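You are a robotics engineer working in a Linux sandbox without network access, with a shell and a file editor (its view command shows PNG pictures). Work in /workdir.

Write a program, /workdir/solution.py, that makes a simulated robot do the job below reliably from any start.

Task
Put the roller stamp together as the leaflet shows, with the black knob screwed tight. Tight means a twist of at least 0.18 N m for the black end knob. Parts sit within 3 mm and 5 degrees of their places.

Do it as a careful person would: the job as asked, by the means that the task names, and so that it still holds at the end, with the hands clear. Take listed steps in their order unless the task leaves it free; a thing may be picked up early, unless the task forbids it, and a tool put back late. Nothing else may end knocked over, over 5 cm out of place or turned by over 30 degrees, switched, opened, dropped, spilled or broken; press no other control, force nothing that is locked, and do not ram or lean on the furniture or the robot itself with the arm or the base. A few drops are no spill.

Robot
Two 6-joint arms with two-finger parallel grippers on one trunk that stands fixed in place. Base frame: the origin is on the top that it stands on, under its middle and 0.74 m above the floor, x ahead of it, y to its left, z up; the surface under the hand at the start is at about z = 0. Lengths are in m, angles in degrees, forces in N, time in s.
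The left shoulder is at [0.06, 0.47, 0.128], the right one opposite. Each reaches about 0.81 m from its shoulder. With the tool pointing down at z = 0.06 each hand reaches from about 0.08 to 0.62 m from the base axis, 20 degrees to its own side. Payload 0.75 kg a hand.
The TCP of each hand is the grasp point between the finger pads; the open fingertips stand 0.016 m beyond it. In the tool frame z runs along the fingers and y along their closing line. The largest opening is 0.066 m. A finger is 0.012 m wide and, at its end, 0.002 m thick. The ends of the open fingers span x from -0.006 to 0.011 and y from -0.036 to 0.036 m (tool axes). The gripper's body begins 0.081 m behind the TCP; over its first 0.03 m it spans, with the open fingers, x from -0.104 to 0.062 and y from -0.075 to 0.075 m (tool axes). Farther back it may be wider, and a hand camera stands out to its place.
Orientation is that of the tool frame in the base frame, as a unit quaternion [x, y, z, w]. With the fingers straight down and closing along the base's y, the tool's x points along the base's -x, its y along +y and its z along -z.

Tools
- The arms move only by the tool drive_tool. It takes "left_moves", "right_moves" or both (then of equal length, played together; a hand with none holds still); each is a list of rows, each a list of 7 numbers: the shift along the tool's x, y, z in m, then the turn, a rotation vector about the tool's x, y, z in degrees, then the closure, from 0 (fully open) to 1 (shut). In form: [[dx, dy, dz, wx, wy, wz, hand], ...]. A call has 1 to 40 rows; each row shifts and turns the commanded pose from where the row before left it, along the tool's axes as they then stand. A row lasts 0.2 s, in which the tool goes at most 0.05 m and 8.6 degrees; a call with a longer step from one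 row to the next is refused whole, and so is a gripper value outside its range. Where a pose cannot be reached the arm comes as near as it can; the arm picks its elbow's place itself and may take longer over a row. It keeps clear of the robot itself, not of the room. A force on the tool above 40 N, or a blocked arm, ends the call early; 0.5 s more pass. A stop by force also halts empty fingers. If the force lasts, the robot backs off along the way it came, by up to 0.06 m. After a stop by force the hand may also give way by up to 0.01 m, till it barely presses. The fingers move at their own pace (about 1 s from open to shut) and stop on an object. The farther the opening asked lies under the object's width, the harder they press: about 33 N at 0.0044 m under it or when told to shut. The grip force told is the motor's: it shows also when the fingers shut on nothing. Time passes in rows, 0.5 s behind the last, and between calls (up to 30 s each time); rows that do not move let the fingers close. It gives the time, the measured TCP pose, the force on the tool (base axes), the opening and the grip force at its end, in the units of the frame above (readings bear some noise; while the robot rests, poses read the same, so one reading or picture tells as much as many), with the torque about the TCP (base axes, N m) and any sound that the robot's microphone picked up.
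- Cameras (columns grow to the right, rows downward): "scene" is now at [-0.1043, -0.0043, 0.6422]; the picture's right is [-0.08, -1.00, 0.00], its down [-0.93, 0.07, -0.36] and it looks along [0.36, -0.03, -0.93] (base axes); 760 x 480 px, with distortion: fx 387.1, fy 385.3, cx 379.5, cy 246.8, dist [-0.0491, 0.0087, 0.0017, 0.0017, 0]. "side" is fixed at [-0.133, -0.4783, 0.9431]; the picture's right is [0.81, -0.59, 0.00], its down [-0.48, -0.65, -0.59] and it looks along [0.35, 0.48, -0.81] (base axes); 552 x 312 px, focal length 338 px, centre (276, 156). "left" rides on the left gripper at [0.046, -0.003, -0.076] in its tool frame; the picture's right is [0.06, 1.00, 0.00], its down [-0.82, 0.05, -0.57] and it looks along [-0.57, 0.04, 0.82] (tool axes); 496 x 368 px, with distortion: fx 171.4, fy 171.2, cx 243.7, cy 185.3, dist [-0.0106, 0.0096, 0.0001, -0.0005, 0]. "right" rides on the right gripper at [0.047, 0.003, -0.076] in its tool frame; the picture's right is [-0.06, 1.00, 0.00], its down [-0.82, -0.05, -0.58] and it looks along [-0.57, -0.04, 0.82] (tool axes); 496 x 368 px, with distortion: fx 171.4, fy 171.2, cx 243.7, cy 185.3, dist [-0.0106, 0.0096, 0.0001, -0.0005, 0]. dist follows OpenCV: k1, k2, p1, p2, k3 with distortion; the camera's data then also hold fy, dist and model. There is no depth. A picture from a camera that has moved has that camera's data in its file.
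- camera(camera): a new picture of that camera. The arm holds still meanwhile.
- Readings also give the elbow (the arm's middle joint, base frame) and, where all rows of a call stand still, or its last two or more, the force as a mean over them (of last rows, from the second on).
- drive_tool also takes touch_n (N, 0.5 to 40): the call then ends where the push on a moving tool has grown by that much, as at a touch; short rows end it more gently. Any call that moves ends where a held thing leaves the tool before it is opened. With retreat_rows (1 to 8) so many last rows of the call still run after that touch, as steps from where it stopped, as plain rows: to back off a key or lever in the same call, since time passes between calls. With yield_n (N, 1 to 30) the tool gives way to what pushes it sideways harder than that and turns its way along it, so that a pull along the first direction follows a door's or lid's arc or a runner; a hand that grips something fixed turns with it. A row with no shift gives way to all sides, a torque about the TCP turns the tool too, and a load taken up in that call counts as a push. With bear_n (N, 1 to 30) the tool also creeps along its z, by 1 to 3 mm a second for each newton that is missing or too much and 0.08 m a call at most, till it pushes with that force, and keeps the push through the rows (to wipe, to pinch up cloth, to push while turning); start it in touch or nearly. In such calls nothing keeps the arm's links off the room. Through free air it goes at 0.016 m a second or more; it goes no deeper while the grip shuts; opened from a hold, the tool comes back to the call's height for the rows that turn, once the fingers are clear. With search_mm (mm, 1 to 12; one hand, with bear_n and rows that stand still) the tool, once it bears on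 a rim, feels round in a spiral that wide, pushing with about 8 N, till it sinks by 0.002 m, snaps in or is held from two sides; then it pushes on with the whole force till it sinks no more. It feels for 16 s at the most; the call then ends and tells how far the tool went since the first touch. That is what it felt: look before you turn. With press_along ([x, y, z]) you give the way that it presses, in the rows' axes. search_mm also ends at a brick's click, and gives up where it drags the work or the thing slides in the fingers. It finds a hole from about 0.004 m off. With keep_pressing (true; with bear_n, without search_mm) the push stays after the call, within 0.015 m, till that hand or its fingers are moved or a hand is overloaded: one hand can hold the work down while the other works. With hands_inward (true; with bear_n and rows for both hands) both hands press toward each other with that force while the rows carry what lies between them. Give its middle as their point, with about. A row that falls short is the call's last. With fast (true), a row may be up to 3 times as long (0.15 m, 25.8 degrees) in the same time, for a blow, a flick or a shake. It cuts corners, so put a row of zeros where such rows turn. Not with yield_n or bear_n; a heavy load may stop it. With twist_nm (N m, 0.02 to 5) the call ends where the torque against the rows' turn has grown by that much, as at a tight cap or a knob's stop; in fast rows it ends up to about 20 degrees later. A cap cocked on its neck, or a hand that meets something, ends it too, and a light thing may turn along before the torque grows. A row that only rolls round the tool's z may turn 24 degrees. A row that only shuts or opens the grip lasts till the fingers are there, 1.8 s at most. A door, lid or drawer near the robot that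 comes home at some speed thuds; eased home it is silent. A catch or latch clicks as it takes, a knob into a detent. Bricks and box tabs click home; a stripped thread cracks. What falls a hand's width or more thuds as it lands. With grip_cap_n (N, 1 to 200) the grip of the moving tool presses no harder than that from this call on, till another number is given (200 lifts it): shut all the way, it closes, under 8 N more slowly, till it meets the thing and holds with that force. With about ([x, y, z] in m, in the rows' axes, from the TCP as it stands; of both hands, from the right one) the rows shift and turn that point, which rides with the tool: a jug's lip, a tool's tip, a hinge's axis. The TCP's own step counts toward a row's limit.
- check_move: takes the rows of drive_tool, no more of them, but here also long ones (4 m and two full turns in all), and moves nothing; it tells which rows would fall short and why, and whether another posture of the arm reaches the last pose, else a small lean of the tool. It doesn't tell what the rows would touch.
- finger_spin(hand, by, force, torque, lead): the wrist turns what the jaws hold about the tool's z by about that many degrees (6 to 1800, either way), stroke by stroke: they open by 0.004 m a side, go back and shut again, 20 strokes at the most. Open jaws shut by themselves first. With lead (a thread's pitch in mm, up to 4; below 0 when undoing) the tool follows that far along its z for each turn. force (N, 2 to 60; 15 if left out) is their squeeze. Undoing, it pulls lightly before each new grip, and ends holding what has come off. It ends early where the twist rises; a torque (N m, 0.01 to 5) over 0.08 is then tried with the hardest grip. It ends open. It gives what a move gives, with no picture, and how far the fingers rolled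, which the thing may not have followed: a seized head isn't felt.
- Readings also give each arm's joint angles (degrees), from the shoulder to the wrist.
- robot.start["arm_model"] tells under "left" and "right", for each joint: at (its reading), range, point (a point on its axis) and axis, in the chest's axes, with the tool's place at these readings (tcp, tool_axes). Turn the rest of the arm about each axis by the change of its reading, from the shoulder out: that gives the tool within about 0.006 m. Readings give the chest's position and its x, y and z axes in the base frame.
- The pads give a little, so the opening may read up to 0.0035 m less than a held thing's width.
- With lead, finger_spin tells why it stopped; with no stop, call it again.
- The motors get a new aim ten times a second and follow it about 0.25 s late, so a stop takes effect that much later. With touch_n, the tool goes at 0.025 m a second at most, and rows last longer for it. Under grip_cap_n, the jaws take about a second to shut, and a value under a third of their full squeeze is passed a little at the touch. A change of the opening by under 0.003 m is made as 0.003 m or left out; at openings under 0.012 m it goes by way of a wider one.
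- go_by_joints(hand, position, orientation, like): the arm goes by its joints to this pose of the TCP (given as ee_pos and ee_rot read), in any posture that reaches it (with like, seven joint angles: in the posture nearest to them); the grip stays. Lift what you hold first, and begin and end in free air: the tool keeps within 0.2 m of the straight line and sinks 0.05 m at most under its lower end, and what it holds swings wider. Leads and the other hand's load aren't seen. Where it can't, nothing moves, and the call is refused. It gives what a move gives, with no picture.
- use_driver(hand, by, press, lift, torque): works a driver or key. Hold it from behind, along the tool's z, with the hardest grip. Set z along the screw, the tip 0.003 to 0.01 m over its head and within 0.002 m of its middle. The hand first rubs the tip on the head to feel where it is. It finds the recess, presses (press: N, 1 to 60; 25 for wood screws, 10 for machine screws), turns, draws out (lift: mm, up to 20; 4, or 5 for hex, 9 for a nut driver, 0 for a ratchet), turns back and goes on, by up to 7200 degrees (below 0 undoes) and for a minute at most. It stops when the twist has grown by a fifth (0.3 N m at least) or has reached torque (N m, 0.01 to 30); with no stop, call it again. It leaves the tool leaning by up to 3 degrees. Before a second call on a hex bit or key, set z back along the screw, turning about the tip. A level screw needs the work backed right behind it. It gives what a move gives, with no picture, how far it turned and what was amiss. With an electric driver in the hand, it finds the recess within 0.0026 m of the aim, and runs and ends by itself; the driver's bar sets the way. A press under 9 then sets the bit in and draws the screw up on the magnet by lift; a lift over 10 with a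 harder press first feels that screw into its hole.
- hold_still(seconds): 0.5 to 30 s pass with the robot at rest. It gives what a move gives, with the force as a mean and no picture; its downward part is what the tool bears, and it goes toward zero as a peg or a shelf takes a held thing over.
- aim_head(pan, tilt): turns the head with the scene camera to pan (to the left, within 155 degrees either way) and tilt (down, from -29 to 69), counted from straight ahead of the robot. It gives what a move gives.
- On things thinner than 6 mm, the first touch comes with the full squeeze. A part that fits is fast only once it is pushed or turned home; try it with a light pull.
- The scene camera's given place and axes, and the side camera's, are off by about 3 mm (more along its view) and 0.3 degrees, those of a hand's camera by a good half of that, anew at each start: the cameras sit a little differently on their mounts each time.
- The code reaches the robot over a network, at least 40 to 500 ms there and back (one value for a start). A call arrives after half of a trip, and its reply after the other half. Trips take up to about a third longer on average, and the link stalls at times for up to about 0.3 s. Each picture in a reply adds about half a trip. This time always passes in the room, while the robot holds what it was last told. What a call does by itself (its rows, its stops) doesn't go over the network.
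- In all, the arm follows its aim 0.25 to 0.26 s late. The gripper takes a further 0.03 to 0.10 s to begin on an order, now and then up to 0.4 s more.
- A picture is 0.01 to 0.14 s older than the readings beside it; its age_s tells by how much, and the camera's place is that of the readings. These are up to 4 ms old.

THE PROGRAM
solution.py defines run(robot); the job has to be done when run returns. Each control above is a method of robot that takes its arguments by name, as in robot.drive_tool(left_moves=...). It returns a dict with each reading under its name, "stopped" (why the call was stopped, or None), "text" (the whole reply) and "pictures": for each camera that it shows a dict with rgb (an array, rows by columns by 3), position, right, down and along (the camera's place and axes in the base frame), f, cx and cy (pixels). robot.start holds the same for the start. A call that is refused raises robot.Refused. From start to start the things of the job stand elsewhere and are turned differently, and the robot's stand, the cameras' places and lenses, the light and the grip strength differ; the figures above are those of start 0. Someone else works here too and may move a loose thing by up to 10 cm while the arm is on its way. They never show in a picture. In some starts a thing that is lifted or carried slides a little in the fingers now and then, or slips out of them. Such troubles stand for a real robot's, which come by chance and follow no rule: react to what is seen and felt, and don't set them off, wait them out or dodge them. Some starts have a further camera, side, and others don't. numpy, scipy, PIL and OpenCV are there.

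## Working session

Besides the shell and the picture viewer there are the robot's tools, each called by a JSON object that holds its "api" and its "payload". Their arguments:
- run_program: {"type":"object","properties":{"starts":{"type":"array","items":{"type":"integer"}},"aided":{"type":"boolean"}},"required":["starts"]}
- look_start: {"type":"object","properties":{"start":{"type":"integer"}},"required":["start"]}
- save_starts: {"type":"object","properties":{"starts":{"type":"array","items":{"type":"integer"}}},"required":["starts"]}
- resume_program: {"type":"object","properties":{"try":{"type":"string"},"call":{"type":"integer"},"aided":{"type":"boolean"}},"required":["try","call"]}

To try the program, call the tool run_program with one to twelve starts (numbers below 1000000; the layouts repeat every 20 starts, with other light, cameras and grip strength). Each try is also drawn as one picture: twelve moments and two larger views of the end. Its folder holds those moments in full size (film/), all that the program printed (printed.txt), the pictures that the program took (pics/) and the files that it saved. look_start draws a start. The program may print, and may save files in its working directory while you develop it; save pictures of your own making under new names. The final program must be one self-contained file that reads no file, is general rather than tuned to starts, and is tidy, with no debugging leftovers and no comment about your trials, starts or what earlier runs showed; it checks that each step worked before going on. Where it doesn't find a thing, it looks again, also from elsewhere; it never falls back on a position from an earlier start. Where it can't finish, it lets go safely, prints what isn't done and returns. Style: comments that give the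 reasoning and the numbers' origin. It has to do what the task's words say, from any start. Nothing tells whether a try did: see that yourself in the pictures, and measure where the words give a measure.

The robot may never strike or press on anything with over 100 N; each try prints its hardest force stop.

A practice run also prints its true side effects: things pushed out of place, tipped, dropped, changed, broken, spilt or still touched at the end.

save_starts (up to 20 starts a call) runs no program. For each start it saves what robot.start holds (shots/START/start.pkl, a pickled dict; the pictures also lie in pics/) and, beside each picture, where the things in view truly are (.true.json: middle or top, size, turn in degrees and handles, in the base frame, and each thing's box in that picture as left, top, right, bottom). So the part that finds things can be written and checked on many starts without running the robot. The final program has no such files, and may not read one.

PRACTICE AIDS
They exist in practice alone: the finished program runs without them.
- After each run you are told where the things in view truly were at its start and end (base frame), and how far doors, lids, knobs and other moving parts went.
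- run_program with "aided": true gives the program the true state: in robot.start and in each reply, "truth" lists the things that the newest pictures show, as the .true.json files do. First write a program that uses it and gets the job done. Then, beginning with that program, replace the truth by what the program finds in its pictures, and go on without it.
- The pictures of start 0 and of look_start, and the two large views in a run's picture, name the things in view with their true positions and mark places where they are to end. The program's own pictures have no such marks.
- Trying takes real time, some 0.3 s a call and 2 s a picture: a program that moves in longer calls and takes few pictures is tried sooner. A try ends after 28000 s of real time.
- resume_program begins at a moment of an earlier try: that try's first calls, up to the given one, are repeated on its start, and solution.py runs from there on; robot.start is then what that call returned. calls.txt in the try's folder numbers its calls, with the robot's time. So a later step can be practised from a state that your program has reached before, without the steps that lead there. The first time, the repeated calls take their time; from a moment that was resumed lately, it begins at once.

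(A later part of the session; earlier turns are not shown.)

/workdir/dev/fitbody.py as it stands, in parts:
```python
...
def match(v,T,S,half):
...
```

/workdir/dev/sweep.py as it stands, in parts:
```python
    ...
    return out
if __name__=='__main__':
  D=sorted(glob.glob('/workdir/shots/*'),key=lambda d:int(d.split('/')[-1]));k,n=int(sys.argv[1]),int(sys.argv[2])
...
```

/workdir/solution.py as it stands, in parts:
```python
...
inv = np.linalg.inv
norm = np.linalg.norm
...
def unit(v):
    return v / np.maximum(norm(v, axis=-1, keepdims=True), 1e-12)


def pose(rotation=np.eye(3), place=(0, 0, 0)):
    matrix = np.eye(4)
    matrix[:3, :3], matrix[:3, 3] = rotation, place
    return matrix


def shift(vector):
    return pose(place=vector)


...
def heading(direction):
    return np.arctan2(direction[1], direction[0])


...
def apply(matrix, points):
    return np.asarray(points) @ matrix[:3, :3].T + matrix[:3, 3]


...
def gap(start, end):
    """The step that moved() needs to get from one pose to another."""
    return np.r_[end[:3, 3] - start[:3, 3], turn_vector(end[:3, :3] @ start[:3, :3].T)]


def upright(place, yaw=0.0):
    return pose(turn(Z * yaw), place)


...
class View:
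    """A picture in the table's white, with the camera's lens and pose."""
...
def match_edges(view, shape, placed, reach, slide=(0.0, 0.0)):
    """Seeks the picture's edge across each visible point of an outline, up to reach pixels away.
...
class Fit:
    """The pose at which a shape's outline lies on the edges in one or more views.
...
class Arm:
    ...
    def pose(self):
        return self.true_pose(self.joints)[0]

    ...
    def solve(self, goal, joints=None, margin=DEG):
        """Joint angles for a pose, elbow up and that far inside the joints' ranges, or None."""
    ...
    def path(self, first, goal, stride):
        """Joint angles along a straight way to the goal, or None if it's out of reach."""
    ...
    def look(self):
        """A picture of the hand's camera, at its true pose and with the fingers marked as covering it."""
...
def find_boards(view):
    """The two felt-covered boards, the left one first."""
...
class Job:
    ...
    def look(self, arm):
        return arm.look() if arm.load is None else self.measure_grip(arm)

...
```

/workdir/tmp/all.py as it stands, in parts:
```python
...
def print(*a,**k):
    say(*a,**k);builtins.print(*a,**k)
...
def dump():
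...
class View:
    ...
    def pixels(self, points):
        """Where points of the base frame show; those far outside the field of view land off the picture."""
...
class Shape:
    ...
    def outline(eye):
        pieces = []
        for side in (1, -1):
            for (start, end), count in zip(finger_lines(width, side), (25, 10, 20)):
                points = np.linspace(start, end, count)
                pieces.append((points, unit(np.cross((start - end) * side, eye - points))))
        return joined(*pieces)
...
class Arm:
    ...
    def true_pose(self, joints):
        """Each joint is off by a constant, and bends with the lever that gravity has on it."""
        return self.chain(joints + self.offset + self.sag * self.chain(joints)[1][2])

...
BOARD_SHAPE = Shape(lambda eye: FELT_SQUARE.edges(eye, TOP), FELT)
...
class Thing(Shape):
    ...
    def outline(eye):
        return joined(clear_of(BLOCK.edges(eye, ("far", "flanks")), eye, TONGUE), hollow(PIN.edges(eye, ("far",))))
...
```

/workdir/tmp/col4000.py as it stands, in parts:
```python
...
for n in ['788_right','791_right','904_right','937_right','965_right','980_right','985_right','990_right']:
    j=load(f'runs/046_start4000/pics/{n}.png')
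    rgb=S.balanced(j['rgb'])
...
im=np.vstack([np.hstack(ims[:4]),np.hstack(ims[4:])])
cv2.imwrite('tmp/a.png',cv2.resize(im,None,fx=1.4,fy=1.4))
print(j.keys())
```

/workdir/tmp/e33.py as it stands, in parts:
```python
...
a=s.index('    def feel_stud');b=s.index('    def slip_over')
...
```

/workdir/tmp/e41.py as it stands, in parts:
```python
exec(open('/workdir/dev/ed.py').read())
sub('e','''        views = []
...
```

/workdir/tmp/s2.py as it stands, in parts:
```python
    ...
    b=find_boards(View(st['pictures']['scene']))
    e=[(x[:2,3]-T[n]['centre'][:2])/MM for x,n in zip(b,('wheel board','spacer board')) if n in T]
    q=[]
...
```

```bash
cd /workdir && cat > dev/replay.py <<'E'
"""Offline replay of the calibration from a run's pictures."""
import sys,json,glob,re,pickle,cv2,numpy as np,importlib.util,os
from PIL import Image
def module(path):
    sp=importlib.util.spec_from_file_location('S',path);S=importlib.util.module_from_spec(sp);sp.loader.exec_module(S);return S
def load(p):
    j=json.load(open(p.replace('.png','.json')));j['rgb']=np.array(Image.open(p).convert('RGB'));return j
def pics(run):
    return sorted((int(re.match(r'\d+',os.path.basename(p)).group()),os.path.basename(p).split('_')[1][:-4],p) for p in glob.glob(f'/workdir/runs/{run}/pics/*.png'))
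class Mock:
    Refused=RuntimeError
    def __init__(s,start): s.start=start
    def camera(s,camera): return {'pictures':{camera:s.pic}}
def view_of(S,arm,p,width=0.066):
    pic=load(p);arm.robot.pic=pic
    goal=S.View(pic).pose@S.inv(arm.told_mount)
    o,g=arm.offset,arm.sag;arm.offset=arm.sag=np.zeros(6)
    j=arm.solve(goal,margin=-0.3);arm.offset,arm.sag=o,g
    arm.joints=j;arm.width=width
    return arm.look()
def calibrate(S,job,arm,files,show=False):
    own=job.arms.index(arm);sightings=[];miss=None;log=[]
    for p in files:
        view=view_of(S,arm,p)
        rough=len(sightings)<3
        spread=np.repeat((20*S.MM,4*S.DEG) if rough else (5*S.MM,S.DEG),3)
        reaches=(25,18,12,8,5,3,2,1.5) if rough else (8,5,3,2,1.5)
        for index in [own] if rough else [0,1]:
            fit=S.Fit([view],S.BOARD_SHAPE,arm.boards[index],spread,reaches)
            if show: print(os.path.basename(p),index,round(fit.score,2),fit.count,(S.gap(arm.boards[index],fit.pose)/np.repeat([S.MM,S.DEG],3)).round(1))
            if fit.score>S.SURE and fit.count>25:
                points,across,_,offsets,strength=S.match_edges(view,S.BOARD_SHAPE,fit.pose,1.5)
                good=np.flatnonzero((strength>0.25)&(np.abs(offsets)<0.7))[::2]
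                normals=S.unit(across[good])@view.pose[:3,:3]
                sightings.append((view.joints,index,S.apply(S.inv(fit.pose),points[good]),normals))
                log.append((p,index,fit.pose,view))
        if sightings:
            miss=arm.calibrate(sightings,job.boards)
            if show: print('    off',(arm.offset/S.DEG).round(1),'sag',(arm.sag/S.DEG).round(1),'miss',round(miss/S.DEG,3))
    return sightings,miss,log
def setup(S,run,start):
    P=pics(run);robot=Mock(start);job=S.Job(robot)
    sc=[p for n,c,p in P if c=='scene' and n>0]
    view=S.View(load(sc[0]));job.boards=job.left.boards=job.right.boards=S.find_boards(view)
    H=[(n,c,p) for n,c,p in P if c!='scene' and n>0]
    i=next(i for i,h in enumerate(H) if h[1]=='right')
    return job,P,[h[2] for h in H[:i]],[h[2] for h in H[i:i+9] if h[1]=='right']
E
cat > tmp/r4000.py <<'E'
import sys;sys.path.insert(0,'/workdir/dev')
from replay import *
np.set_printoptions(suppress=True,linewidth=160)
S=module('/workdir/runs/046_start4000/solution.py')
start=pickle.load(open('/workdir/shots/4000/start.pkl','rb'))
for run in ('046_start4000',):
    job,P,L,R=setup(S,run,start)
    print([ (b[:2,3].round(4),round(S.heading(b[:3,0])/S.DEG,1)) for b in job.boards])
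    for arm,F in((job.left,L),(job.right,R)):
        s,m,log=calibrate(S,job,arm,F,True)
        print('mount',(S.gap(arm.told_mount,arm.mount)/np.repeat([S.MM,S.DEG],3)).round(2))
        print([ (b[:2,3].round(4),round(S.heading(b[:3,0])/S.DEG,1)) for b in arm.boards])
    D={n:p for n,c,p in P}
    truth=S.upright([0.2018,-0.025,0.076])
    for n,arm in((904,job.right),(937,job.right),(965,job.right),(980,job.right),(985,job.right),(990,job.right),(950,job.left)):
        v=view_of(S,arm,D[n],0.036 if arm is job.right else 0.056)
        f=max((S.Fit([v],job.knob,truth,[15*S.MM]*3+[S.DEG]*3,(16,12,8,5,3,2,1.5),S.shift(np.array([x,y,z])*S.MM)@truth) for x in(-10,0,10) for y in(-10,0,10) for z in(-10,0,10,20)),key=lambda f:f.score)
        print(n,round(f.score,2),(f.pose[:3,3]/S.MM).round(1),'tool',(v.tool[:3,3]/S.MM).round(1))
E
python tmp/r4000.py
```

```text
[(array([0.2683, 0.2423]), np.float64(-3.6)), (array([ 0.2426, -0.1839]), np.float64(8.3))]
008_left.png 0 0.43 99 [ -7.8 -13.    0.3   0.3   5.3   3.2]
    off [ 1.9 -0.5  0.6 -4.2 -0.4 -0.2] sag [ 0.   0.1 -0.1  0.  -0.  -0. ] miss 0.091
010_left.png 0 0.64 121 [-13.3   0.9  -0.    0.1   2.3   0.2]
    off [ 1.2 -0.4  0.5 -5.2 -1.7 -1. ] sag [-0.   0.1 -0.1 -0.  -0.   0. ] miss 0.031
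013_left.png 0 0.59 129 [-0.1  1.1  0.3  0.1  0.6  0. ]
    off [ 0.7 -0.4  0.5 -5.  -1.8 -1.9] sag [ 0.   0.  -0.1  0.1 -0.1 -0. ] miss 0.068
016_left.png 0 0.66 74 [ 2.9  0.5  0.7 -0.2  0.2  0. ]
016_left.png 1 0.0 0 [0. 0. 0. 0. 0. 0.]
    off [ 0.8  0.   0.3 -6.4 -2.5 -2.5] sag [-0.  -0.   0.4  0.1 -0.1  0. ] miss 0.089
018_left.png 0 0.55 102 [-0.3 -1.7 -0.9 -0.3 -0.7  0.1]
018_left.png 1 0.0 0 [0. 0. 0. 0. 0. 0.]
    off [ 0.9 -0.2  0.4 -6.3 -2.7 -1.4] sag [-0.  -0.   0.3 -0.   0.1 -0. ] miss 0.093
021_left.png 0 0.62 96 [-1.4  0.2  0.5  0.  -0.8 -0.2]
021_left.png 1 0.0 0 [0. 0. 0. 0. 0. 0.]
    off [ 1.1 -0.2  0.8 -6.  -2.5 -1.1] sag [ 0.   0.   1.2 -0.2  0.4 -0. ] miss 0.096
024_left.png 0 0.0 0 [0. 0. 0. 0. 0. 0.]
024_left.png 1 0.26 113 [ 0.4 -3.3  5.8 -0.3 -0.3 -0.2]
    off [ 1.  -0.5  0.5 -6.  -2.3 -1.1] sag [ 0.  -1.7  1.2 -0.2  0.4 -0. ] miss 0.09
027_left.png 0 0.63 35 [ 3.4 -2.1 -1.1  0.1 -0.   0.1]
027_left.png 1 0.25 40 [ 0.2 -0.9  0.5  0.  -0.  -0.1]
    off [ 1.6 -0.3  0.5 -5.7 -2.2 -0.3] sag [-0.  -1.1  1.2  0.2  0.3 -0. ] miss 0.094
029_left.png 0 0.45 110 [ 2.2  0.9  0.1 -0.  -0.1 -0.1]
029_left.png 1 0.0 0 [0. 0. 0. 0. 0. 0.]
    off [ 1.7 -0.2  0.3 -5.8 -2.1 -0.2] sag [ 0.  -1.   1.   0.5  0.3  0. ] miss 0.094
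mount [-1.63  1.25  0.99 -0.02 -0.01 -0.08]
[(array([0.2753, 0.2391]), np.float64(-3.4)), (array([ 0.2429, -0.1893]), np.float64(8.5))]
033_right.png 1 0.53 124 [ 7.  -0.9 -1.4  0.9 -2.8  5.1]
    off [-1.   0.1 -0.4  2.1  1.1  3.6] sag [ 0.  -0.   0.1 -0.   0.   0. ] miss 0.032
036_right.png 1 0.49 121 [ 0.7 -0.2  0.3  0.9 -1.   0. ]
    off [-1.1  0.4 -0.7  2.3  1.4  3.6] sag [ 0.  -0.1  0.  -0.1 -0.  -0. ] miss 0.056
038_right.png 1 0.49 121 [ 0.9  0.5 -0.1  0.7 -0.6 -0. ]
    off [-1.3  0.6 -1.   2.5  1.7  3.4] sag [-0.  -0.1  0.  -0.1 -0.1 -0. ] miss 0.062
041_right.png 0 0.0 0 [0. 0. 0. 0. 0. 0.]
041_right.png 1 0.55 101 [-0.7  0.1 -0.3  0.9 -0.  -0.1]
    off [-1.7  0.6 -1.   2.9  1.9  2.9] sag [-0.  -0.1  0.1 -0.1 -0.1 -0. ] miss 0.065
043_right.png 0 0.0 0 [0. 0. 0. 0. 0. 0.]
043_right.png 1 0.5 106 [ 1.5 -0.7 -0.2  0.7 -0.  -0.3]
    off [-1.2 -0.  -0.2  2.8  2.   3.4] sag [ 0.  -0.   0.3  0.3  0.1  0. ] miss 0.057
046_right.png 0 0.36 23 [-1.1  0.4 -0.  -0.1  0.   0.1]
046_right.png 1 0.4 91 [ 1.3 -1.5  1.   0.1 -0.1 -0.2]
    off [-0.4 -0.1 -0.2  2.8  2.   4.4] sag [ 0.  -0.  -0.2  0.3 -0.1  0. ] miss 0.057
049_right.png 0 0.33 120 [ 1.2 -1.7  0.7  0.6  0.  -0.2]
049_right.png 1 0.21 11 [-1.4 -0.6 -0.6 -0.   0.   0.1]
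    off [-0.6  0.3 -0.8  2.6  2.1  3.9] sag [-0.  -0.2 -0.3  0.3 -0.2  0. ] miss 0.067
052_right.png 0 0.32 34 [-0.5 -0.6 -0.5  0.   0.  -0.1]
052_right.png 1 0.61 59 [-1.8 -0.5 -2.5  0.5 -0.   0. ]
    off [-0.5 -0.2 -0.2  2.6  2.1  3.8] sag [-0.  -0.3  0.1 -0.2 -0.   0. ] miss 0.068
054_right.png 0 0.0 0 [0. 0. 0. 0. 0. 0.]
054_right.png 1 0.48 113 [-1.1  0.3 -2.1  0.3  0.1  0.1]
    off [ 0.  -0.5  0.4  2.6  2.2  4. ] sag [ 0.  -0.1  0.3 -0.8 -0.   0. ] miss 0.1
mount [ 2.09  0.36  0.05 -0.12 -0.03  0.22]
[(array([0.2701, 0.2388]), np.float64(-3.2)), (array([ 0.2283, -0.1886]), np.float64(8.9))]
904 0.6 [188.4 -23.6  78.6] tool [210.7 -17.7 110.9]
937 0.57 [188.1 -24.5  78.7] tool [211.3 -18.6 103.9]
965 0.61 [189.  -25.   78.7] tool [211.6 -19.  108.3]
980 0.68 [190.1 -25.1  77.9] tool [218.6   0.5 129. ]
985 0.65 [189.6 -25.1  77.2] tool [225.8 -20.7 115.2]
990 0.43 [190.1 -25.5  77.2] tool [173.9 -58.5  47.3]
950 0.67 [211.7 -22.   77.1] tool [236.   33.7 129.4]
```

```bash
cd /workdir && cat > tmp/r4000b.py <<'E'
import sys,time;sys.path.insert(0,'/workdir/dev')
from replay import *
import scipy.optimize as so
np.set_printoptions(suppress=True,linewidth=160)
S=module('/workdir/runs/046_start4000/solution.py')
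start=pickle.load(open('/workdir/shots/4000/start.pkl','rb'))
job,P,L,R=setup(S,'046_start4000',start)
for arm,F in((job.left,L),(job.right,R)):
    s,m,log=calibrate(S,job,arm,F)
    for n,loss in((12,'soft_l1'),(25,'soft_l1'),(100,'soft_l1'),(30,'linear')):
        def ls(f,x,loss_=loss,n_=n,**k):
            r=so.least_squares(f,x,loss=loss_,max_nfev=n_);print('   nfev',r.nfev,'cost',round(r.cost,2),'status',r.status,'n',len(r.fun));return r
        S.least_squares=ls
        t=time.time();m=arm.calibrate(s,job.boards)
        print(arm.side,n,loss,'off',(arm.offset/S.DEG).round(1),'sag',(arm.sag/S.DEG).round(1),'miss',round(m/S.DEG,3),[(b[:2,3]/S.MM).round(1) for b in arm.boards],round(time.time()-t,2))
    S.least_squares=so.least_squares
E
python tmp/r4000b.py; ls shots | tr '\n' ' '
```

```text
   nfev 12 cost 51.83 status 2 n 358
left 12 soft_l1 off [ 1.7 -0.2  0.3 -5.8 -2.1 -0.2] sag [ 0.  -1.   1.   0.5  0.3  0. ] miss 0.094 [array([275.3, 239.1]), array([ 242.9, -189.3])] 0.51
   nfev 12 cost 51.83 status 2 n 358
left 25 soft_l1 off [ 1.7 -0.2  0.3 -5.8 -2.1 -0.2] sag [ 0.  -1.   1.   0.5  0.3  0. ] miss 0.094 [array([275.3, 239.1]), array([ 242.9, -189.3])] 0.52
   nfev 12 cost 51.83 status 2 n 358
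left 100 soft_l1 off [ 1.7 -0.2  0.3 -5.8 -2.1 -0.2] sag [ 0.  -1.   1.   0.5  0.3  0. ] miss 0.094 [array([275.3, 239.1]), array([ 242.9, -189.3])] 0.52
   nfev 7 cost 107.01 status 2 n 358
left 30 linear off [ 1.7 -0.1  0.2 -5.7 -2.1 -0.3] sag [-0.  -0.9  0.9 -0.   0.4  0. ] miss 0.123 [array([275.2, 238.9]), array([ 243.4, -189.2])] 0.3
   nfev 12 cost 37.05 status 0 n 349
right 12 soft_l1 off [ 0.  -0.5  0.4  2.6  2.2  4. ] sag [ 0.  -0.1  0.3 -0.8 -0.   0. ] miss 0.1 [array([270.1, 238.8]), array([ 228.3, -188.6])] 0.43
   nfev 19 cost 32.69 status 2 n 349
right 25 soft_l1 off [-0.5 -0.3  0.2  2.5  2.2  3.9] sag [-0.   0.1  0.2 -1.1 -0.1  0. ] miss 0.092 [array([268.8, 238.1]), array([ 231.3, -189.9])] 0.72
   nfev 19 cost 32.69 status 2 n 349
right 100 soft_l1 off [-0.5 -0.3  0.2  2.5  2.2  3.9] sag [-0.   0.1  0.2 -1.1 -0.1  0. ] miss 0.092 [array([268.8, 238.1]), array([ 231.3, -189.9])] 0.68
   nfev 6 cost 41.89 status 2 n 349
right 30 linear off [-0.7  0.  -0.1  2.5  2.3  3.8] sag [-0.   0.5  0.  -0.6 -0.2  0. ] miss 0.089 [array([270.2, 238.9]), array([ 233.3, -189.5])] 0.26
0 1 10 11 12 13 14 15 16 17 18 19 2 3 4 4000 5 6 7 7000 7001 7002 7003 7004 7005 7006 7007 7008 7009 7010 7011 7012 7013 7014 7015 7016 7017 7018 7019 7020 7021 7022 7023 7024 7025 7026 7027 7028 7029 7030 7031 7032 7033 7034 7035 7036 7037 7038 7039 7040 7041 7042 7043 7044 7045 7046 7047 7048 7049 7050 7051 7052 7053 7054 7055 7056 7057 7058 7059 7060 7061 7062 7063 7064 7065 7066 7067 7068 7069 7070 7071 7072 7073 7074 7075 7076 7077 7078 7079 7080 7081 7082 7083 7084 7085 7086 7087 7088 7089 7090 7091 7092 7093 7094 7095 7096 7097 7098 7099 8 9 
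```

{"api": "save_starts", "payload": {"starts": [210,211,212,213,214,215,216,217,218,219,300,301,302,303,304,305,306,307,308,309]}}

```text
shots/210: start.pkl, pics/000_scene.true.json, pics/000_right.true.json, pics/000_left.true.json, pics/000_side.true.json
shots/211: start.pkl, pics/000_scene.true.json, pics/000_right.true.json, pics/000_left.true.json, pics/000_side.true.json
shots/212: start.pkl, pics/000_scene.true.json, pics/000_right.true.json, pics/000_left.true.json, pics/000_side.true.json
shots/213: start.pkl, pics/000_scene.true.json, pics/000_right.true.json, pics/000_left.true.json, pics/000_side.true.json
shots/214: start.pkl, pics/000_scene.true.json, pics/000_right.true.json, pics/000_left.true.json, pics/000_side.true.json
shots/215: start.pkl, pics/000_scene.true.json, pics/000_right.true.json, pics/000_left.true.json, pics/000_side.true.json
shots/216: start.pkl, pics/000_scene.true.json, pics/000_right.true.json, pics/000_left.true.json, pics/000_side.true.json
shots/217: start.pkl, pics/000_scene.true.json, pics/000_right.true.json, pics/000_left.true.json, pics/000_side.true.json
shots/218: start.pkl, pics/000_scene.true.json, pics/000_right.true.json, pics/000_left.true.json, pics/000_side.true.json
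shots/219: start.pkl, pics/000_scene.true.json, pics/000_right.true.json, pics/000_left.true.json, pics/000_side.true.json
shots/300: start.pkl, pics/000_scene.true.json, pics/000_right.true.json, pics/000_left.true.json, pics/000_side.true.json
shots/301: start.pkl, pics/000_scene.true.json, pics/000_right.true.json, pics/000_left.true.json, pics/000_side.true.json
shots/302: start.pkl, pics/000_scene.true.json, pics/000_right.true.json, pics/000_left.true.json, pics/000_side.true.json
shots/303: start.pkl, pics/000_scene.true.json, pics/000_right.true.json, pics/000_left.true.json, pics/000_side.true.json
shots/304: start.pkl, pics/000_scene.true.json, pics/000_right.true.json, pics/000_left.true.json, pics/000_side.true.json
shots/305: start.pkl, pics/000_scene.true.json, pics/000_right.true.json, pics/000_left.true.json, pics/000_side.true.json
shots/306: start.pkl, pics/000_scene.true.json, pics/000_right.true.json, pics/000_left.true.json, pics/000_side.true.json
shots/307: start.pkl, pics/000_scene.true.json, pics/000_right.true.json, pics/000_left.true.json, pics/000_side.true.json
shots/308: start.pkl, pics/000_scene.true.json, pics/000_right.true.json, pics/000_left.true.json, pics/000_side.true.json
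shots/309: start.pkl, pics/000_scene.true.json, pics/000_right.true.json, pics/000_left.true.json, pics/000_side.true.json
```

{"api": "save_starts", "payload": {"starts": [4021,4042,4063,4084,4105,4126,4147,4168,4189,5010,5031,5052,5073,5094,5115,5136,5157,5178,5199]}}

```text
shots/4021: start.pkl, pics/000_scene.true.json, pics/000_right.true.json, pics/000_left.true.json, pics/000_side.true.json
shots/4042: start.pkl, pics/000_scene.true.json, pics/000_right.true.json, pics/000_left.true.json, pics/000_side.true.json
shots/4063: start.pkl, pics/000_scene.true.json, pics/000_right.true.json, pics/000_left.true.json, pics/000_side.true.json
shots/4084: start.pkl, pics/000_scene.true.json, pics/000_right.true.json, pics/000_left.true.json, pics/000_side.true.json
shots/4105: start.pkl, pics/000_scene.true.json, pics/000_right.true.json, pics/000_left.true.json, pics/000_side.true.json
shots/4126: start.pkl, pics/000_scene.true.json, pics/000_right.true.json, pics/000_left.true.json, pics/000_side.true.json
shots/4147: start.pkl, pics/000_scene.true.json, pics/000_right.true.json, pics/000_left.true.json, pics/000_side.true.json
shots/4168: start.pkl, pics/000_scene.true.json, pics/000_right.true.json, pics/000_left.true.json, pics/000_side.true.json
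shots/4189: start.pkl, pics/000_scene.true.json, pics/000_right.true.json, pics/000_left.true.json, pics/000_side.true.json
shots/5010: start.pkl, pics/000_scene.true.json, pics/000_right.true.json, pics/000_left.true.json, pics/000_side.true.json
shots/5031: start.pkl, pics/000_scene.true.json, pics/000_right.true.json, pics/000_left.true.json, pics/000_side.true.json
shots/5052: start.pkl, pics/000_scene.true.json, pics/000_right.true.json, pics/000_left.true.json, pics/000_side.true.json
shots/5073: start.pkl, pics/000_scene.true.json, pics/000_right.true.json, pics/000_left.true.json, pics/000_side.true.json
shots/5094: start.pkl, pics/000_scene.true.json, pics/000_right.true.json, pics/000_left.true.json, pics/000_side.true.json
shots/5115: start.pkl, pics/000_scene.true.json, pics/000_right.true.json, pics/000_left.true.json, pics/000_side.true.json
shots/5136: start.pkl, pics/000_scene.true.json, pics/000_right.true.json, pics/000_left.true.json, pics/000_side.true.json
shots/5157: start.pkl, pics/000_scene.true.json, pics/000_right.true.json, pics/000_left.true.json, pics/000_side.true.json
shots/5178: start.pkl, pics/000_scene.true.json, pics/000_right.true.json, pics/000_left.true.json, pics/000_side.true.json
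shots/5199: start.pkl, pics/000_scene.true.json, pics/000_right.true.json, pics/000_left.true.json, pics/000_side.true.json
```

```bash
cd /workdir && nproc && cat shots/4000/pics/000_scene.true.json | cut -c1-700; ls runs | grep -E '^(036|037|038|039|040|046)' | tr '\n' ' '
```

```text
2
{"time_s": 0.0, "things": [{"name": "roller stamp body", "centre": [0.267, 0.052, 0.036], "size": [0.13, 0.038, 0.072], "yaw": -32.0, "tilt": 0, "foot_top_z": [0.0, 0.072], "box": [379, 152, 442, 221]}, {"name": "teal dot wheel", "centre": [0.351, 0.267, 0.015], "size": [0.046, 0.043, 0.012], "yaw": -30.0, "tilt": 0, "foot_top_z": [0.009, 0.021], "box": [294, 111, 322, 136]}, {"name": "white spacer", "centre": [0.171, -0.209, 0.013], "size": [0.028, 0.027, 0.008], "yaw": -77.0, "tilt": 0, "foot_top_z": [0.009, 0.017], "box": [551, 270, 571, 289]}, {"name": "yellow star wheel", "centre": [0.267, 0.265, 0.015], "size": [0.046, 0.043, 0.012], "yaw": 95.0, "tilt": 0, "foot_top_z": [0.009, 0.021]
036_start210 036_start211 036_start212 036_start213 036_start214 036_start215 036_start216 036_start217 036_start218 036_start219 037_start300 037_start301 037_start302 037_start303 037_start304 037_start305 037_start306 037_start307 037_start308 037_start309 038_start4000 038_start4021 038_start4042 038_start4063 038_start4084 038_start4105 038_start4126 038_start4147 038_start4168 038_start4189 039_start5010 039_start5031 039_start5052 039_start5073 039_start5094 039_start5115 039_start5136 039_start5157 039_start5178 039_start5199 040_start4021 046_start4000 046_start4021 046_start4168 046_start5178 046_start7022 046_start7029 046_start7034 046_start7037 046_start7040 046_start7056 046_start7057 046_start7089 
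```

```bash
cd /workdir && cp solution.py tmp/final_046.py && cat > dev/calstat.py <<'E'
"""python dev/calstat.py FILE: replays all calibrations with that program; boards against the truth."""
import os;os.environ['OMP_NUM_THREADS']=os.environ['OPENBLAS_NUM_THREADS']='1'
import sys,time;sys.path.insert(0,'/workdir/dev')
from replay import *
from multiprocessing import Pool
np.set_printoptions(suppress=True,linewidth=200,precision=1,sign=' ')
S=module(sys.argv[1])
def truth(n):
    T={}
    for f in glob.glob(f'/workdir/shots/{n}/pics/*.true.json'):
        for t in json.load(open(f))['things']: T[t['name']]=t
    return T
def one(run):
    n=run.split('start')[1];start=pickle.load(open(f'/workdir/shots/{n}/start.pkl','rb'));T=truth(n)
    job,P,L,R=setup(S,run,start)
    B=[np.array(T[k]['centre'][:2]) if k in T else np.full(2,np.nan) for k in('wheel board','spacer board')]
    B=sorted(B,key=lambda b:-np.nan_to_num(b[1])) if not np.isnan(B).any() else B
    out={'run':run,'scene':np.array([b[:2,3]-t for b,t in zip(job.boards,B)])/S.MM}
    t=T['roller stamp body'];body=S.upright([*t['centre'][:2],0],t['yaw']*S.DEG)@S.shift([0.0475,0,0])
    for arm,F in((job.left,L),(job.right,R)):
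        t0=time.time()
        if hasattr(job,'show_boards'):
            s=[];
            for p in F: m=job.show_boards(arm,view_of(S,arm,p),s)
        else: s,m,log=calibrate(S,job,arm,F)
        e=[]
        for p in F[-3:]:
            v=view_of(S,arm,p)
            f=max((S.Fit([v],job.body,body,[10*S.MM,10*S.MM,S.MM,.2*S.DEG,.2*S.DEG,2*S.DEG],(12,8,5,3,2,1.5),S.shift([x,y,0])@body) for x in(-.012,0,.012) for y in(-.012,0,.012)),key=lambda f:f.score)
            if f.score>0.35 and f.count>40: e.append(S.apply(f.pose,[-.07,0,0])[:2]-S.apply(body,[-.07,0,0])[:2])
        out[arm.side]=dict(b=np.array([b[:2,3]-t for b,t in zip(arm.boards,B)])/S.MM,miss=m/S.DEG,n=len(s),other=sum(x[1]!=job.arms.index(arm) for x in s),body=np.mean(e,0)/S.MM if e else np.full(2,np.nan),off=arm.offset/S.DEG,t=time.time()-t0)
    return out
if __name__=='__main__':
    runs=[r for r in sorted(os.listdir('/workdir/runs')) if r[:3] in('036','037','038','039','046') and r not in('038_start4021','039_start5178')]
    with Pool(2) as p: O=p.map(one,runs,1)
    pickle.dump(O,open(sys.argv[1][:-3]+'_cal.pkl','wb'))
    if len(sys.argv)>2:
      for o in O:
        l,r=o['left'],o['right']
        print(o['run'][:3],o['run'][9:].rjust(4),'sc',o['scene'].ravel(),'L',l['b'].ravel(),l['n'],l['other'],'%.2f'%l['miss'],'R',r['b'].ravel(),r['n'],r['other'],'%.2f'%r['miss'],'body L',l['body'],'R',r['body'])
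    def st(name,v):
        v=np.array(v);v=v[~np.isnan(v).any(1)];d=np.linalg.norm(v,axis=1);print(name,len(v),'mean',v.mean(0),'rms %.1f'%np.sqrt((d**2).mean()),'worst',np.sort(d)[::-1][:6])
    st('scene',[b for o in O for b in o['scene']])
    st('L own',[o['left']['b'][0] for o in O]);st('L other',[o['left']['b'][1] for o in O]);st('R own',[o['right']['b'][1] for o in O]);st('R other',[o['right']['b'][0] for o in O])
    st('body L',[o['left']['body'] for o in O]);st('body R',[o['right']['body'] for o in O]);st('body L-R',[o['left']['body']-o['right']['body'] for o in O])
    m=[o[s]['miss'] for o in O for s in('left','right')];print('miss mean %.3f max %.3f'%(np.mean(m),max(m)),'sightings',np.mean([o[s]['n'] for o in O for s in('left','right')]),'time',np.mean([o['left']['t'] for o in O]))
E
time python dev/calstat.py tmp/final_046.py v
```

```text
036  210 sc [-1.2 -5.7 -0.7 -1.8] L [-1.4  0.2 -1.6 -0.8] 9 1 0.05 R [ 0.7  1.6  4.1  2.4] 10 2 0.05 body L [-1.7 -0. ] R [ 2.2  1.7]
036  211 sc [ 3.4  2.4  4.8  1.8] L [ 5.7  1.8  5.5  1.6] 9 1 0.05 R [ 3.9  2.9  7.9  2.5] 9 1 0.04 body L [ 6.1  1.7] R [ 5.8  1.6]
036  212 sc [-1.9  1.4 -1.5  2.2] L [-0.8  1.7 -1.5  2.8] 10 2 0.05 R [-1.7  1.7  2.   1.6] 10 2 0.07 body L [-1.4  2.9] R [ 0.4  1. ]
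036  213 sc [-2.1 -1.  -2.1 -2.9] L [-4.7 -0.8 -2.4 -2.6] 9 1 0.05 R [ 0.7  0.7  3.3  0.4] 9 2 0.04 body L [-3.6 -1.1] R [ 1.7  1.5]
036  214 sc [ nan  nan  3.5 -1.3] L [ nan  nan  3.4 -2.8] 9 1 0.05 R [ nan  nan  1.3 -3.7] 9 2 0.04 body L [ 5.5 -1.1] R [ 4.1 -3.6]
036  215 sc [ 1.1 -5.   0.  -3.3] L [-3.4  0.8 -2.2 -0.8] 10 3 0.05 R [ 1.7 -1.   0.2 -2.5] 10 1 0.05 body L [-3.9  0. ] R [ 0.5 -2.3]
036  216 sc [-2.1  1.2 -3.3  3. ] L [ 1.8 -2.9 -1.7 -2.9] 9 2 0.05 R [-1.7  3.9 -4.8 -0.1] 9 1 0.07 body L [-0.2 -2.9] R [-4.1  0.6]
036  217 sc [ 4.1 -1.2  1.7 -2.6] L [-2.5  0.5  0.3 -0. ] 9 1 0.06 R [ 4.3 -2.1 -0.3 -2. ] 9 2 0.05 body L [-0.8  0.6] R [ 2.4 -1.8]
036  218 sc [-0.8  0.2 -1.1  1.8] L [ 2.3 -0.3 -0.4  1.5] 9 1 0.04 R [-0.8  1.8 -1.4  1.3] 9 2 0.06 body L [ 0.6 -0.2] R [-1.2  0.9]
036  219 sc [ 2.   0.2  0.4  2.2] L [-1.8  2.8 -0.3  2.7] 10 2 0.05 R [ 1.9 -1.5  3.1 -1.6] 10 2 0.07 body L [-1.7  2.7] R [ 1.6 -2.1]
037  300 sc [ 1.4  2.8  0.5  3.8] L [ 6.1  2.7  2.1  2.1] 10 2 0.05 R [-1.1  1.3 -5.8  0. ] 11 3 0.03 body L [ 5.2  1.6] R [-2.1 -0.4]
037  301 sc [ 5.1  6.4  5.3  2.8] L [ 3.4  3.8  6.2  4.9] 10 2 0.05 R [ 2.6 -1.1 -1.1 -1.6] 10 2 0.04 body L [ 3.6  2.6] R [ 1.3 -1.8]
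037  302 sc [ 3.2  5.4  4.9  0.3] L [-2.3 -1.5  4.7 -2.9] 10 2 0.05 R [ 2.5  1.6  0.6 -1.1] 9 1 0.04 body L [ 1.6 -3.1] R [ 1.  -0.8]
037  303 sc [-0.4  4.3 -0.5  4.6] L [-0.7  1.7  0.7  1.6] 9 1 0.05 R [-3.2 -3.  -7.  -2.9] 9 2 0.03 body L [-1.3  1.5] R [-5.9 -2.4]
037  304 sc [-0.2  5.3 -0.6  7.6] L [ 2.  -0.9  1.  -1.3] 10 2 0.08 R [-1.8  3.3 -0.3  2.6] 10 2 0.07 body L [ 1.5 -1.6] R [-1.   2.6]
037  305 sc [-2.1  0.9 -2.4 -1.9] L [ 0.4  4.2 -2.2  2.2] 10 2 0.05 R [-0.6  3.4  4.7  2.3] 9 1 0.05 body L [-0.5  3.3] R [ 2.3  1.6]
037  306 sc [ 1.2  7.2 -1.5  2. ] L [ 1.1  1.5  0.3  0.7] 10 2 0.04 R [ 0.3  1.  -1.7 -0.7] 10 2 0.05 body L [ 0.8  0.2] R [-0.4 -1.6]
037  307 sc [ 2.9  8.2  3.   2.2] L [-2.9  3.2  3.1  1.3] 9 1 0.03 R [ 2.2  3.7  2.7  1.2] 9 1 0.06 body L [ nan  nan] R [ nan  nan]
037  308 sc [ 0.7  0.5  0.9 -1.9] L [ 4.2 -0.2  1.2 -0.4] 10 2 0.04 R [ 0.4 -2.6 -0.8 -3. ] 10 2 0.07 body L [ 2.2 -0.7] R [-0.8 -2.9]
037  309 sc [-4.3  3.  -1.1  2.5] L [-2.6  1.9 -0.9  2.1] 10 2 0.03 R [-4.4  1.4 -0.9  0.8] 9 1 0.05 body L [-1.5  2.1] R [-2.   0.8]
038 4000 sc [ 0.2  8.3  0.5  9.1] L [ 8.3  5.3  0.8  1.8] 9 1 0.11 R [-2.2  1.7 -6.6  0.1] 11 3 0.11 body L [ 9.9  4.2] R [-3.2 -0.3]
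038 4042 sc [-1.2  0.8  1.2 -1.4] L [-2.9 -2.3  1.1 -4.5] 9 2 0.05 R [-0.6  0.6  0.3 -1.1] 9 1 0.06 body L [-0.8 -3.9] R [-0.6 -0.9]
038 4063 sc [-2.5  3.8 -1.4  4.4] L [-3.4  1.8 -0.9  3.1] 9 1 0.06 R [-5.1 -2.5 -7.7 -2.7] 9 2 0.03 body L [-3.2  1.9] R [-7.3 -2.1]
038 4084 sc [ 1.9 -2.   1.1 -1.3] L [ 2.5 -1.6  1.  -1.7] 10 2 0.05 R [ 2.6  1.4  1.8  0.6] 10 2 0.08 body L [ 1.9 -2.4] R [ 1.8  1.5]
038 4105 sc [-1.2  2.2  0.1 -0.8] L [ 1.8  3.4  0.3  2.5] 10 2 0.05 R [-0.5  2.4  4.2  1.4] 10 2 0.04 body L [ 1.9  3.4] R [ 2.5  1.8]
038 4126 sc [ 2.9 -1.   0.8 -5.3] L [ 2.1 -0.3  0.9 -0.3] 10 2 0.07 R [ 2.9 -1.8 -1.3 -1.7] 10 2 0.02 body L [ 1.8 -1.1] R [ 1.5 -2.5]
038 4147 sc [ 0.7  1.8 -3.3  1.5] L [-5.8  1.5 -3.3  0.4] 9 1 0.07 R [ 0.9  2.5  2.1  1.2] 10 2 0.04 body L [-5.1  0.5] R [ 1.2  0.7]
038 4168 sc [ 1.6  1.8  3.2 -3.1] L [ 6.1  0.7  3.9  1.5] 10 2 0.07 R [ 0.9 -2.5 -0.6 -3.2] 10 2 0.02 body L [ 3.7  1.8] R [-0.5 -1.9]
038 4189 sc [-1.6  7.2 -3.3  6.3] L [-3.2  2.  -2.   2.1] 10 2 0.03 R [-2.   2.   0.7  0.8] 10 2 0.03 body L [-2.   2.1] R [-0.1  0.6]
039 5010 sc [-4.4 -2.4  0.2 -3.2] L [-0.9  0.3 -0.3 -0.5] 9 1 0.06 R [-2.6  3.5  3.3  3.4] 10 2 0.04 body L [-0.6 -0.1] R [ 0.2  2.8]
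039 5031 sc [ 3.5 -8.4  3.7 -3.4] L [ 5.5  0.7  3.2 -1.2] 9 1 0.04 R [ 5.9  2.9  9.   1.9] 9 1 0.04 body L [ 4.8 -0. ] R [ 7.6  1.3]
039 5052 sc [ 0.2  5.9  3.8  1.3] L [ 0.7  3.4  3.9  4.6] 10 2 0.02 R [ 0.4  2.7  5.1  2.7] 10 2 0.05 body L [ 2.5  4.1] R [ 3.1  2.2]
039 5073 sc [ 7.9 -1.7 11.  -2.8] L [ 0.3  0.9  8.7 -1.4] 9 1 0.02 R [ 7.8 -0.9  5.3 -1.3] 9 2 0.04 body L [ 4.4  0.4] R [ 5.7  0.2]
039 5094 sc [-0.2 -3.  -1.7 -4.1] L [ 4.1 -2.4 -1.6 -2.6] 9 1 0.03 R [-0.1 -3.3 -0.8 -3.6] 10 2 0.06 body L [ 2.5 -2.2] R [ 0.7 -3.5]
039 5115 sc [ 1.9 -0.2  2.2  0.5] L [-3.4  1.3  0.3  0.7] 10 3 0.06 R [ 2.   0.2  0.4 -2. ] 10 1 0.06 body L [-2.5  1.3] R [ 1.  -1.4]
039 5136 sc [-1.6  1.  -5.3  0.1] L [ 1.8 -3.3 -4.  -3.4] 9 2 0.05 R [-1.5  2.4 -4.9 -0.2] 10 2 0.04 body L [-1.7 -3.7] R [-3.6  0.2]
039 5157 sc [ 6.5  2.2  4.3 -3. ] L [-0.2  1.   3.4  0.4] 9 1 0.05 R [ 5.1 -1.2 -0.7 -2.2] 9 2 0.04 body L [ 2.   1.4] R [ 2.2 -1.7]
039 5199 sc [ 3.6  9.2  2.9  3.3] L [-0.5  3.7  3.1  4. ] 10 2 0.03 R [ 3.1 -0.5  4.1 -0.7] 10 2 0.04 body L [ 0.6  3.4] R [ 2.7 -1.2]
046 4000 sc [ 0.3  8.3  0.6  9.1] L [ 7.3  5.1  0.9  3.7] 10 2 0.09 R [  2.1   4.8 -13.7   4.4] 10 2 0.10 body L [ 8.1  4. ] R [-15.8   3.6]
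046 4021 sc [ 3.8  0.4  6.1  1.8] L [ 2.7  3.4  5.8  3.5] 9 1 0.02 R [ 1.7 -0.5 -1.7 -1.4] 10 2 0.05 body L [ 3.   2.5] R [ 0.2 -1.6]
046 4168 sc [ 1.5  1.8  3.2 -3.1] L [ 6.3  0.6  4.   1.3] 10 2 0.08 R [ 0.6 -2.2 -0.8 -3. ] 10 2 0.03 body L [ 3.6  2.2] R [-0.7 -1.7]
046 5178 sc [ 2.7 -0.2  2.6  1.4] L [ 4.3  0.5  3.1 -0.1] 9 1 0.03 R [ 3.1  2.3  0.4  0.8] 8 1 0.06 body L [ 3.  -0.2] R [ 1.   0.6]
046 7022 sc [ 0.5  9.  -1.2  6.7] L [-3.8 -2.7 -1.4 -4.3] 9 2 0.02 R [-0.3  2.1  0.6 -0.3] 9 1 0.03 body L [-2.5 -4.1] R [-0.4 -0.5]
046 7029 sc [-1.3  6.3  0.3 -0.7] L [-2.3  1.4  0.5  1.6] 10 2 0.03 R [-1.1  2.3  2.   0.3] 9 1 0.05 body L [-0.4  1.8] R [ 0.9  0.4]
046 7034 sc [ nan  nan -0.9  4.4] L [ nan  nan  0.8 -1.5] 9 1 0.04 R [ nan  nan  0.2 -1.4] 7 1 0.05 body L [ 4.9 -2.2] R [-0.4 -1.5]
046 7037 sc [ 3.3 -1.2  2.1 -1.8] L [-0.7  0.7  1.6 -1.2] 9 1 0.06 R [ 3.  -1.1  0.  -1.1] 9 2 0.02 body L [ 0.5  1.1] R [ 1.7 -1. ]
046 7040 sc [  9.6  11.4   8.4   7.5] L [  8.2   5.7  10.5   4.7] 10 2 0.06 R [ 3.7  2.5 -2.1 -0.1] 11 3 0.03 body L [ 10.4   4.2] R [ 2.5 -0.2]
046 7056 sc [ 5.  -4.6  4.1 -4.4] L [ 4.7 -1.6  3.3 -3.1] 9 2 0.03 R [ 5.6  0.2 -1.9 -2.4] 9 1 0.03 body L [ 3.5 -2.8] R [ 1.2 -1.9]
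046 7057 sc [ 0.8  9.2 -0.6 12.5] L [-3.8  1.9 -0.   3.3] 9 1 0.02 R [ 0.1 -0.4 -1.8 -0.7] 9 2 0.07 body L [-1.6  2.1] R [-1.1 -0.9]
046 7089 sc [-1.1  7.8  0.2  3.8] L [-2.   2.1  0.7  3. ] 10 2 0.03 R [-1.7  1.8  0.2 -0.3] 9 1 0.04 body L [-0.   2.3] R [-0.4 -0.1]
scene 98 mean [ 1.1  1.7] rms 5.5 worst [ 14.9  12.5  11.3  11.2   9.9   9.3]
L own 48 mean [ 0.8  1.1] rms 4.5 worst [ 10.    9.9   8.9   6.7   6.3   6.2]
L other 50 mean [ 1.3  0.5] rms 4.0 worst [ 11.5   8.8   7.9   6.8   6.    5.7]
R own 50 mean [ 0.  -0.3] rms 4.4 worst [ 14.4   9.2   8.3   8.1   7.6   6.6]
R other 48 mean [ 0.8  0.8] rms 3.6 worst [ 7.8  6.5  5.7  5.6  5.3  5.3]
body L 49 mean [ 1.3  0.6] rms 4.3 worst [ 11.2  10.8   9.1   6.3   5.7   5.5]
body R 49 mean [ 0.2 -0.3] rms 3.9 worst [ 16.3   7.7   7.6   6.4   6.1   5.7]
body L-R 49 mean [ 1.1  1. ] rms 5.7 worst [ 24.   13.9   9.    7.6   6.2   6.1]
miss mean 0.048 max 0.113 sightings 9.5 time 3.811828947067261
real	3m15.085s
user	6m14.138s
sys	0m2.416s
```

```bash
cd /workdir && cat > tmp/r4000c.py <<'E'
import sys,time;sys.path.insert(0,'/workdir/dev')
from replay import *
np.set_printoptions(suppress=True,linewidth=160,precision=1)
S=module('/workdir/tmp/final_046.py')
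start=pickle.load(open('/workdir/shots/4000/start.pkl','rb'))
job,P,L,R=setup(S,'046_start4000',start)
ims=[]
for arm,F in((job.left,L),(job.right,R)):
    s,m,log=calibrate(S,job,arm,F)
    for (p,i,pose,view),(joints,index,points,normals) in zip(log,s):
        rays=S.unit(S.apply(S.inv(arm.true_pose(joints)[0]@arm.mount)@arm.boards[index],points))
        r=(rays*normals).sum(1)/S.DEG
        print(os.path.basename(p),i,len(r),'rms %.2f'%np.sqrt((r**2).mean()),'max %.2f'%np.abs(r).max(),(joints/S.DEG))
        if os.path.basename(p)[:3] in('024','027','049','052','054','029'):
            im=cv2.imread(p)
            for q in view.pixels(S.apply(pose,S.BOARD_SHAPE.outline(S.apply(S.inv(pose),view.eye))[0])): cv2.circle(im,tuple(int(round(x)) for x in q),1,(0,0,255),-1)
            for q in view.pixels(S.apply(pose,points)): cv2.circle(im,tuple(int(round(x)) for x in q),2,(0,255,255),1)
            cv2.putText(im,os.path.basename(p)+str(i),(4,16),0,0.5,(0,255,255),1);ims.append(im)
while len(ims)%3: ims.append(0*ims[0])
cv2.imwrite('tmp/a.png',np.vstack([np.hstack(ims[i:i+3]) for i in range(0,len(ims),3)]))
E
python tmp/r4000c.py
```

```text
008_left.png 0 30 rms 0.62 max 3.26 [ 47.6  -8.2 111.3  -0.6  77.3  47.5]
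010_left.png 0 54 rms 0.08 max 0.15 [ 46.5  -7.9 110.    4.6  79.3  -1.1]
013_left.png 0 54 rms 0.18 max 0.20 [ 46.3  -7.9 110.    5.   79.6 -51.3]
016_left.png 0 36 rms 0.23 max 0.33 [ 46.6  -4.4 118.4   4.9  67.3 128.8]
018_left.png 0 40 rms 0.05 max 0.09 [ 36.    2.  112.9  23.4  79.3  53.5]
021_left.png 0 43 rms 0.09 max 0.17 [ 45.7 -15.9 132.6   7.6  46.4  -2.8]
024_left.png 1 23 rms 0.07 max 0.09 [ 72.6  28.6  66.8   5.8  88.1 -16. ]
027_left.png 0 17 rms 0.12 max 0.19 [72.2 27.5 67.9  6.4 87.1 73.9]
027_left.png 1 8 rms 0.13 max 0.14 [72.2 27.5 67.9  6.4 87.1 73.9]
029_left.png 0 35 rms 0.16 max 0.29 [ 71.7  27.7  70.7   5.4  82.7 163.9]
033_right.png 1 46 rms 0.11 max 0.18 [ 57.6  -2.8 104.8  -0.5  78.5  57.5]
036_right.png 1 42 rms 0.10 max 0.13 [ 58.5  -2.5 104.5  -2.5  76.9   4.6]
038_right.png 1 42 rms 0.13 max 0.22 [ 58.8  -3.2 105.1  -2.5  77.1 -46.3]
041_right.png 1 39 rms 0.13 max 0.19 [ 58.7   0.2 113.   -2.4  65.3 133.7]
043_right.png 1 37 rms 0.07 max 0.13 [ 48.7   4.5 110.3  15.9  72.4  58. ]
046_right.png 1 27 rms 0.22 max 0.33 [ 60.5 -10.3 127.8  -7.8  41.4   9.4]
049_right.png 0 25 rms 0.22 max 0.99 [ 73.5  27.8  68.3  -2.9  82.5 -21.5]
052_right.png 0 7 rms 0.16 max 0.16 [74.2 27.8 66.9 -2.5 83.4 69.5]
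052_right.png 1 26 rms 0.09 max 0.14 [74.2 27.8 66.9 -2.5 83.4 69.5]
054_right.png 1 40 rms 0.11 max 0.17 [ 73.9  28.1  71.   -2.5  79.3 159.2]
```

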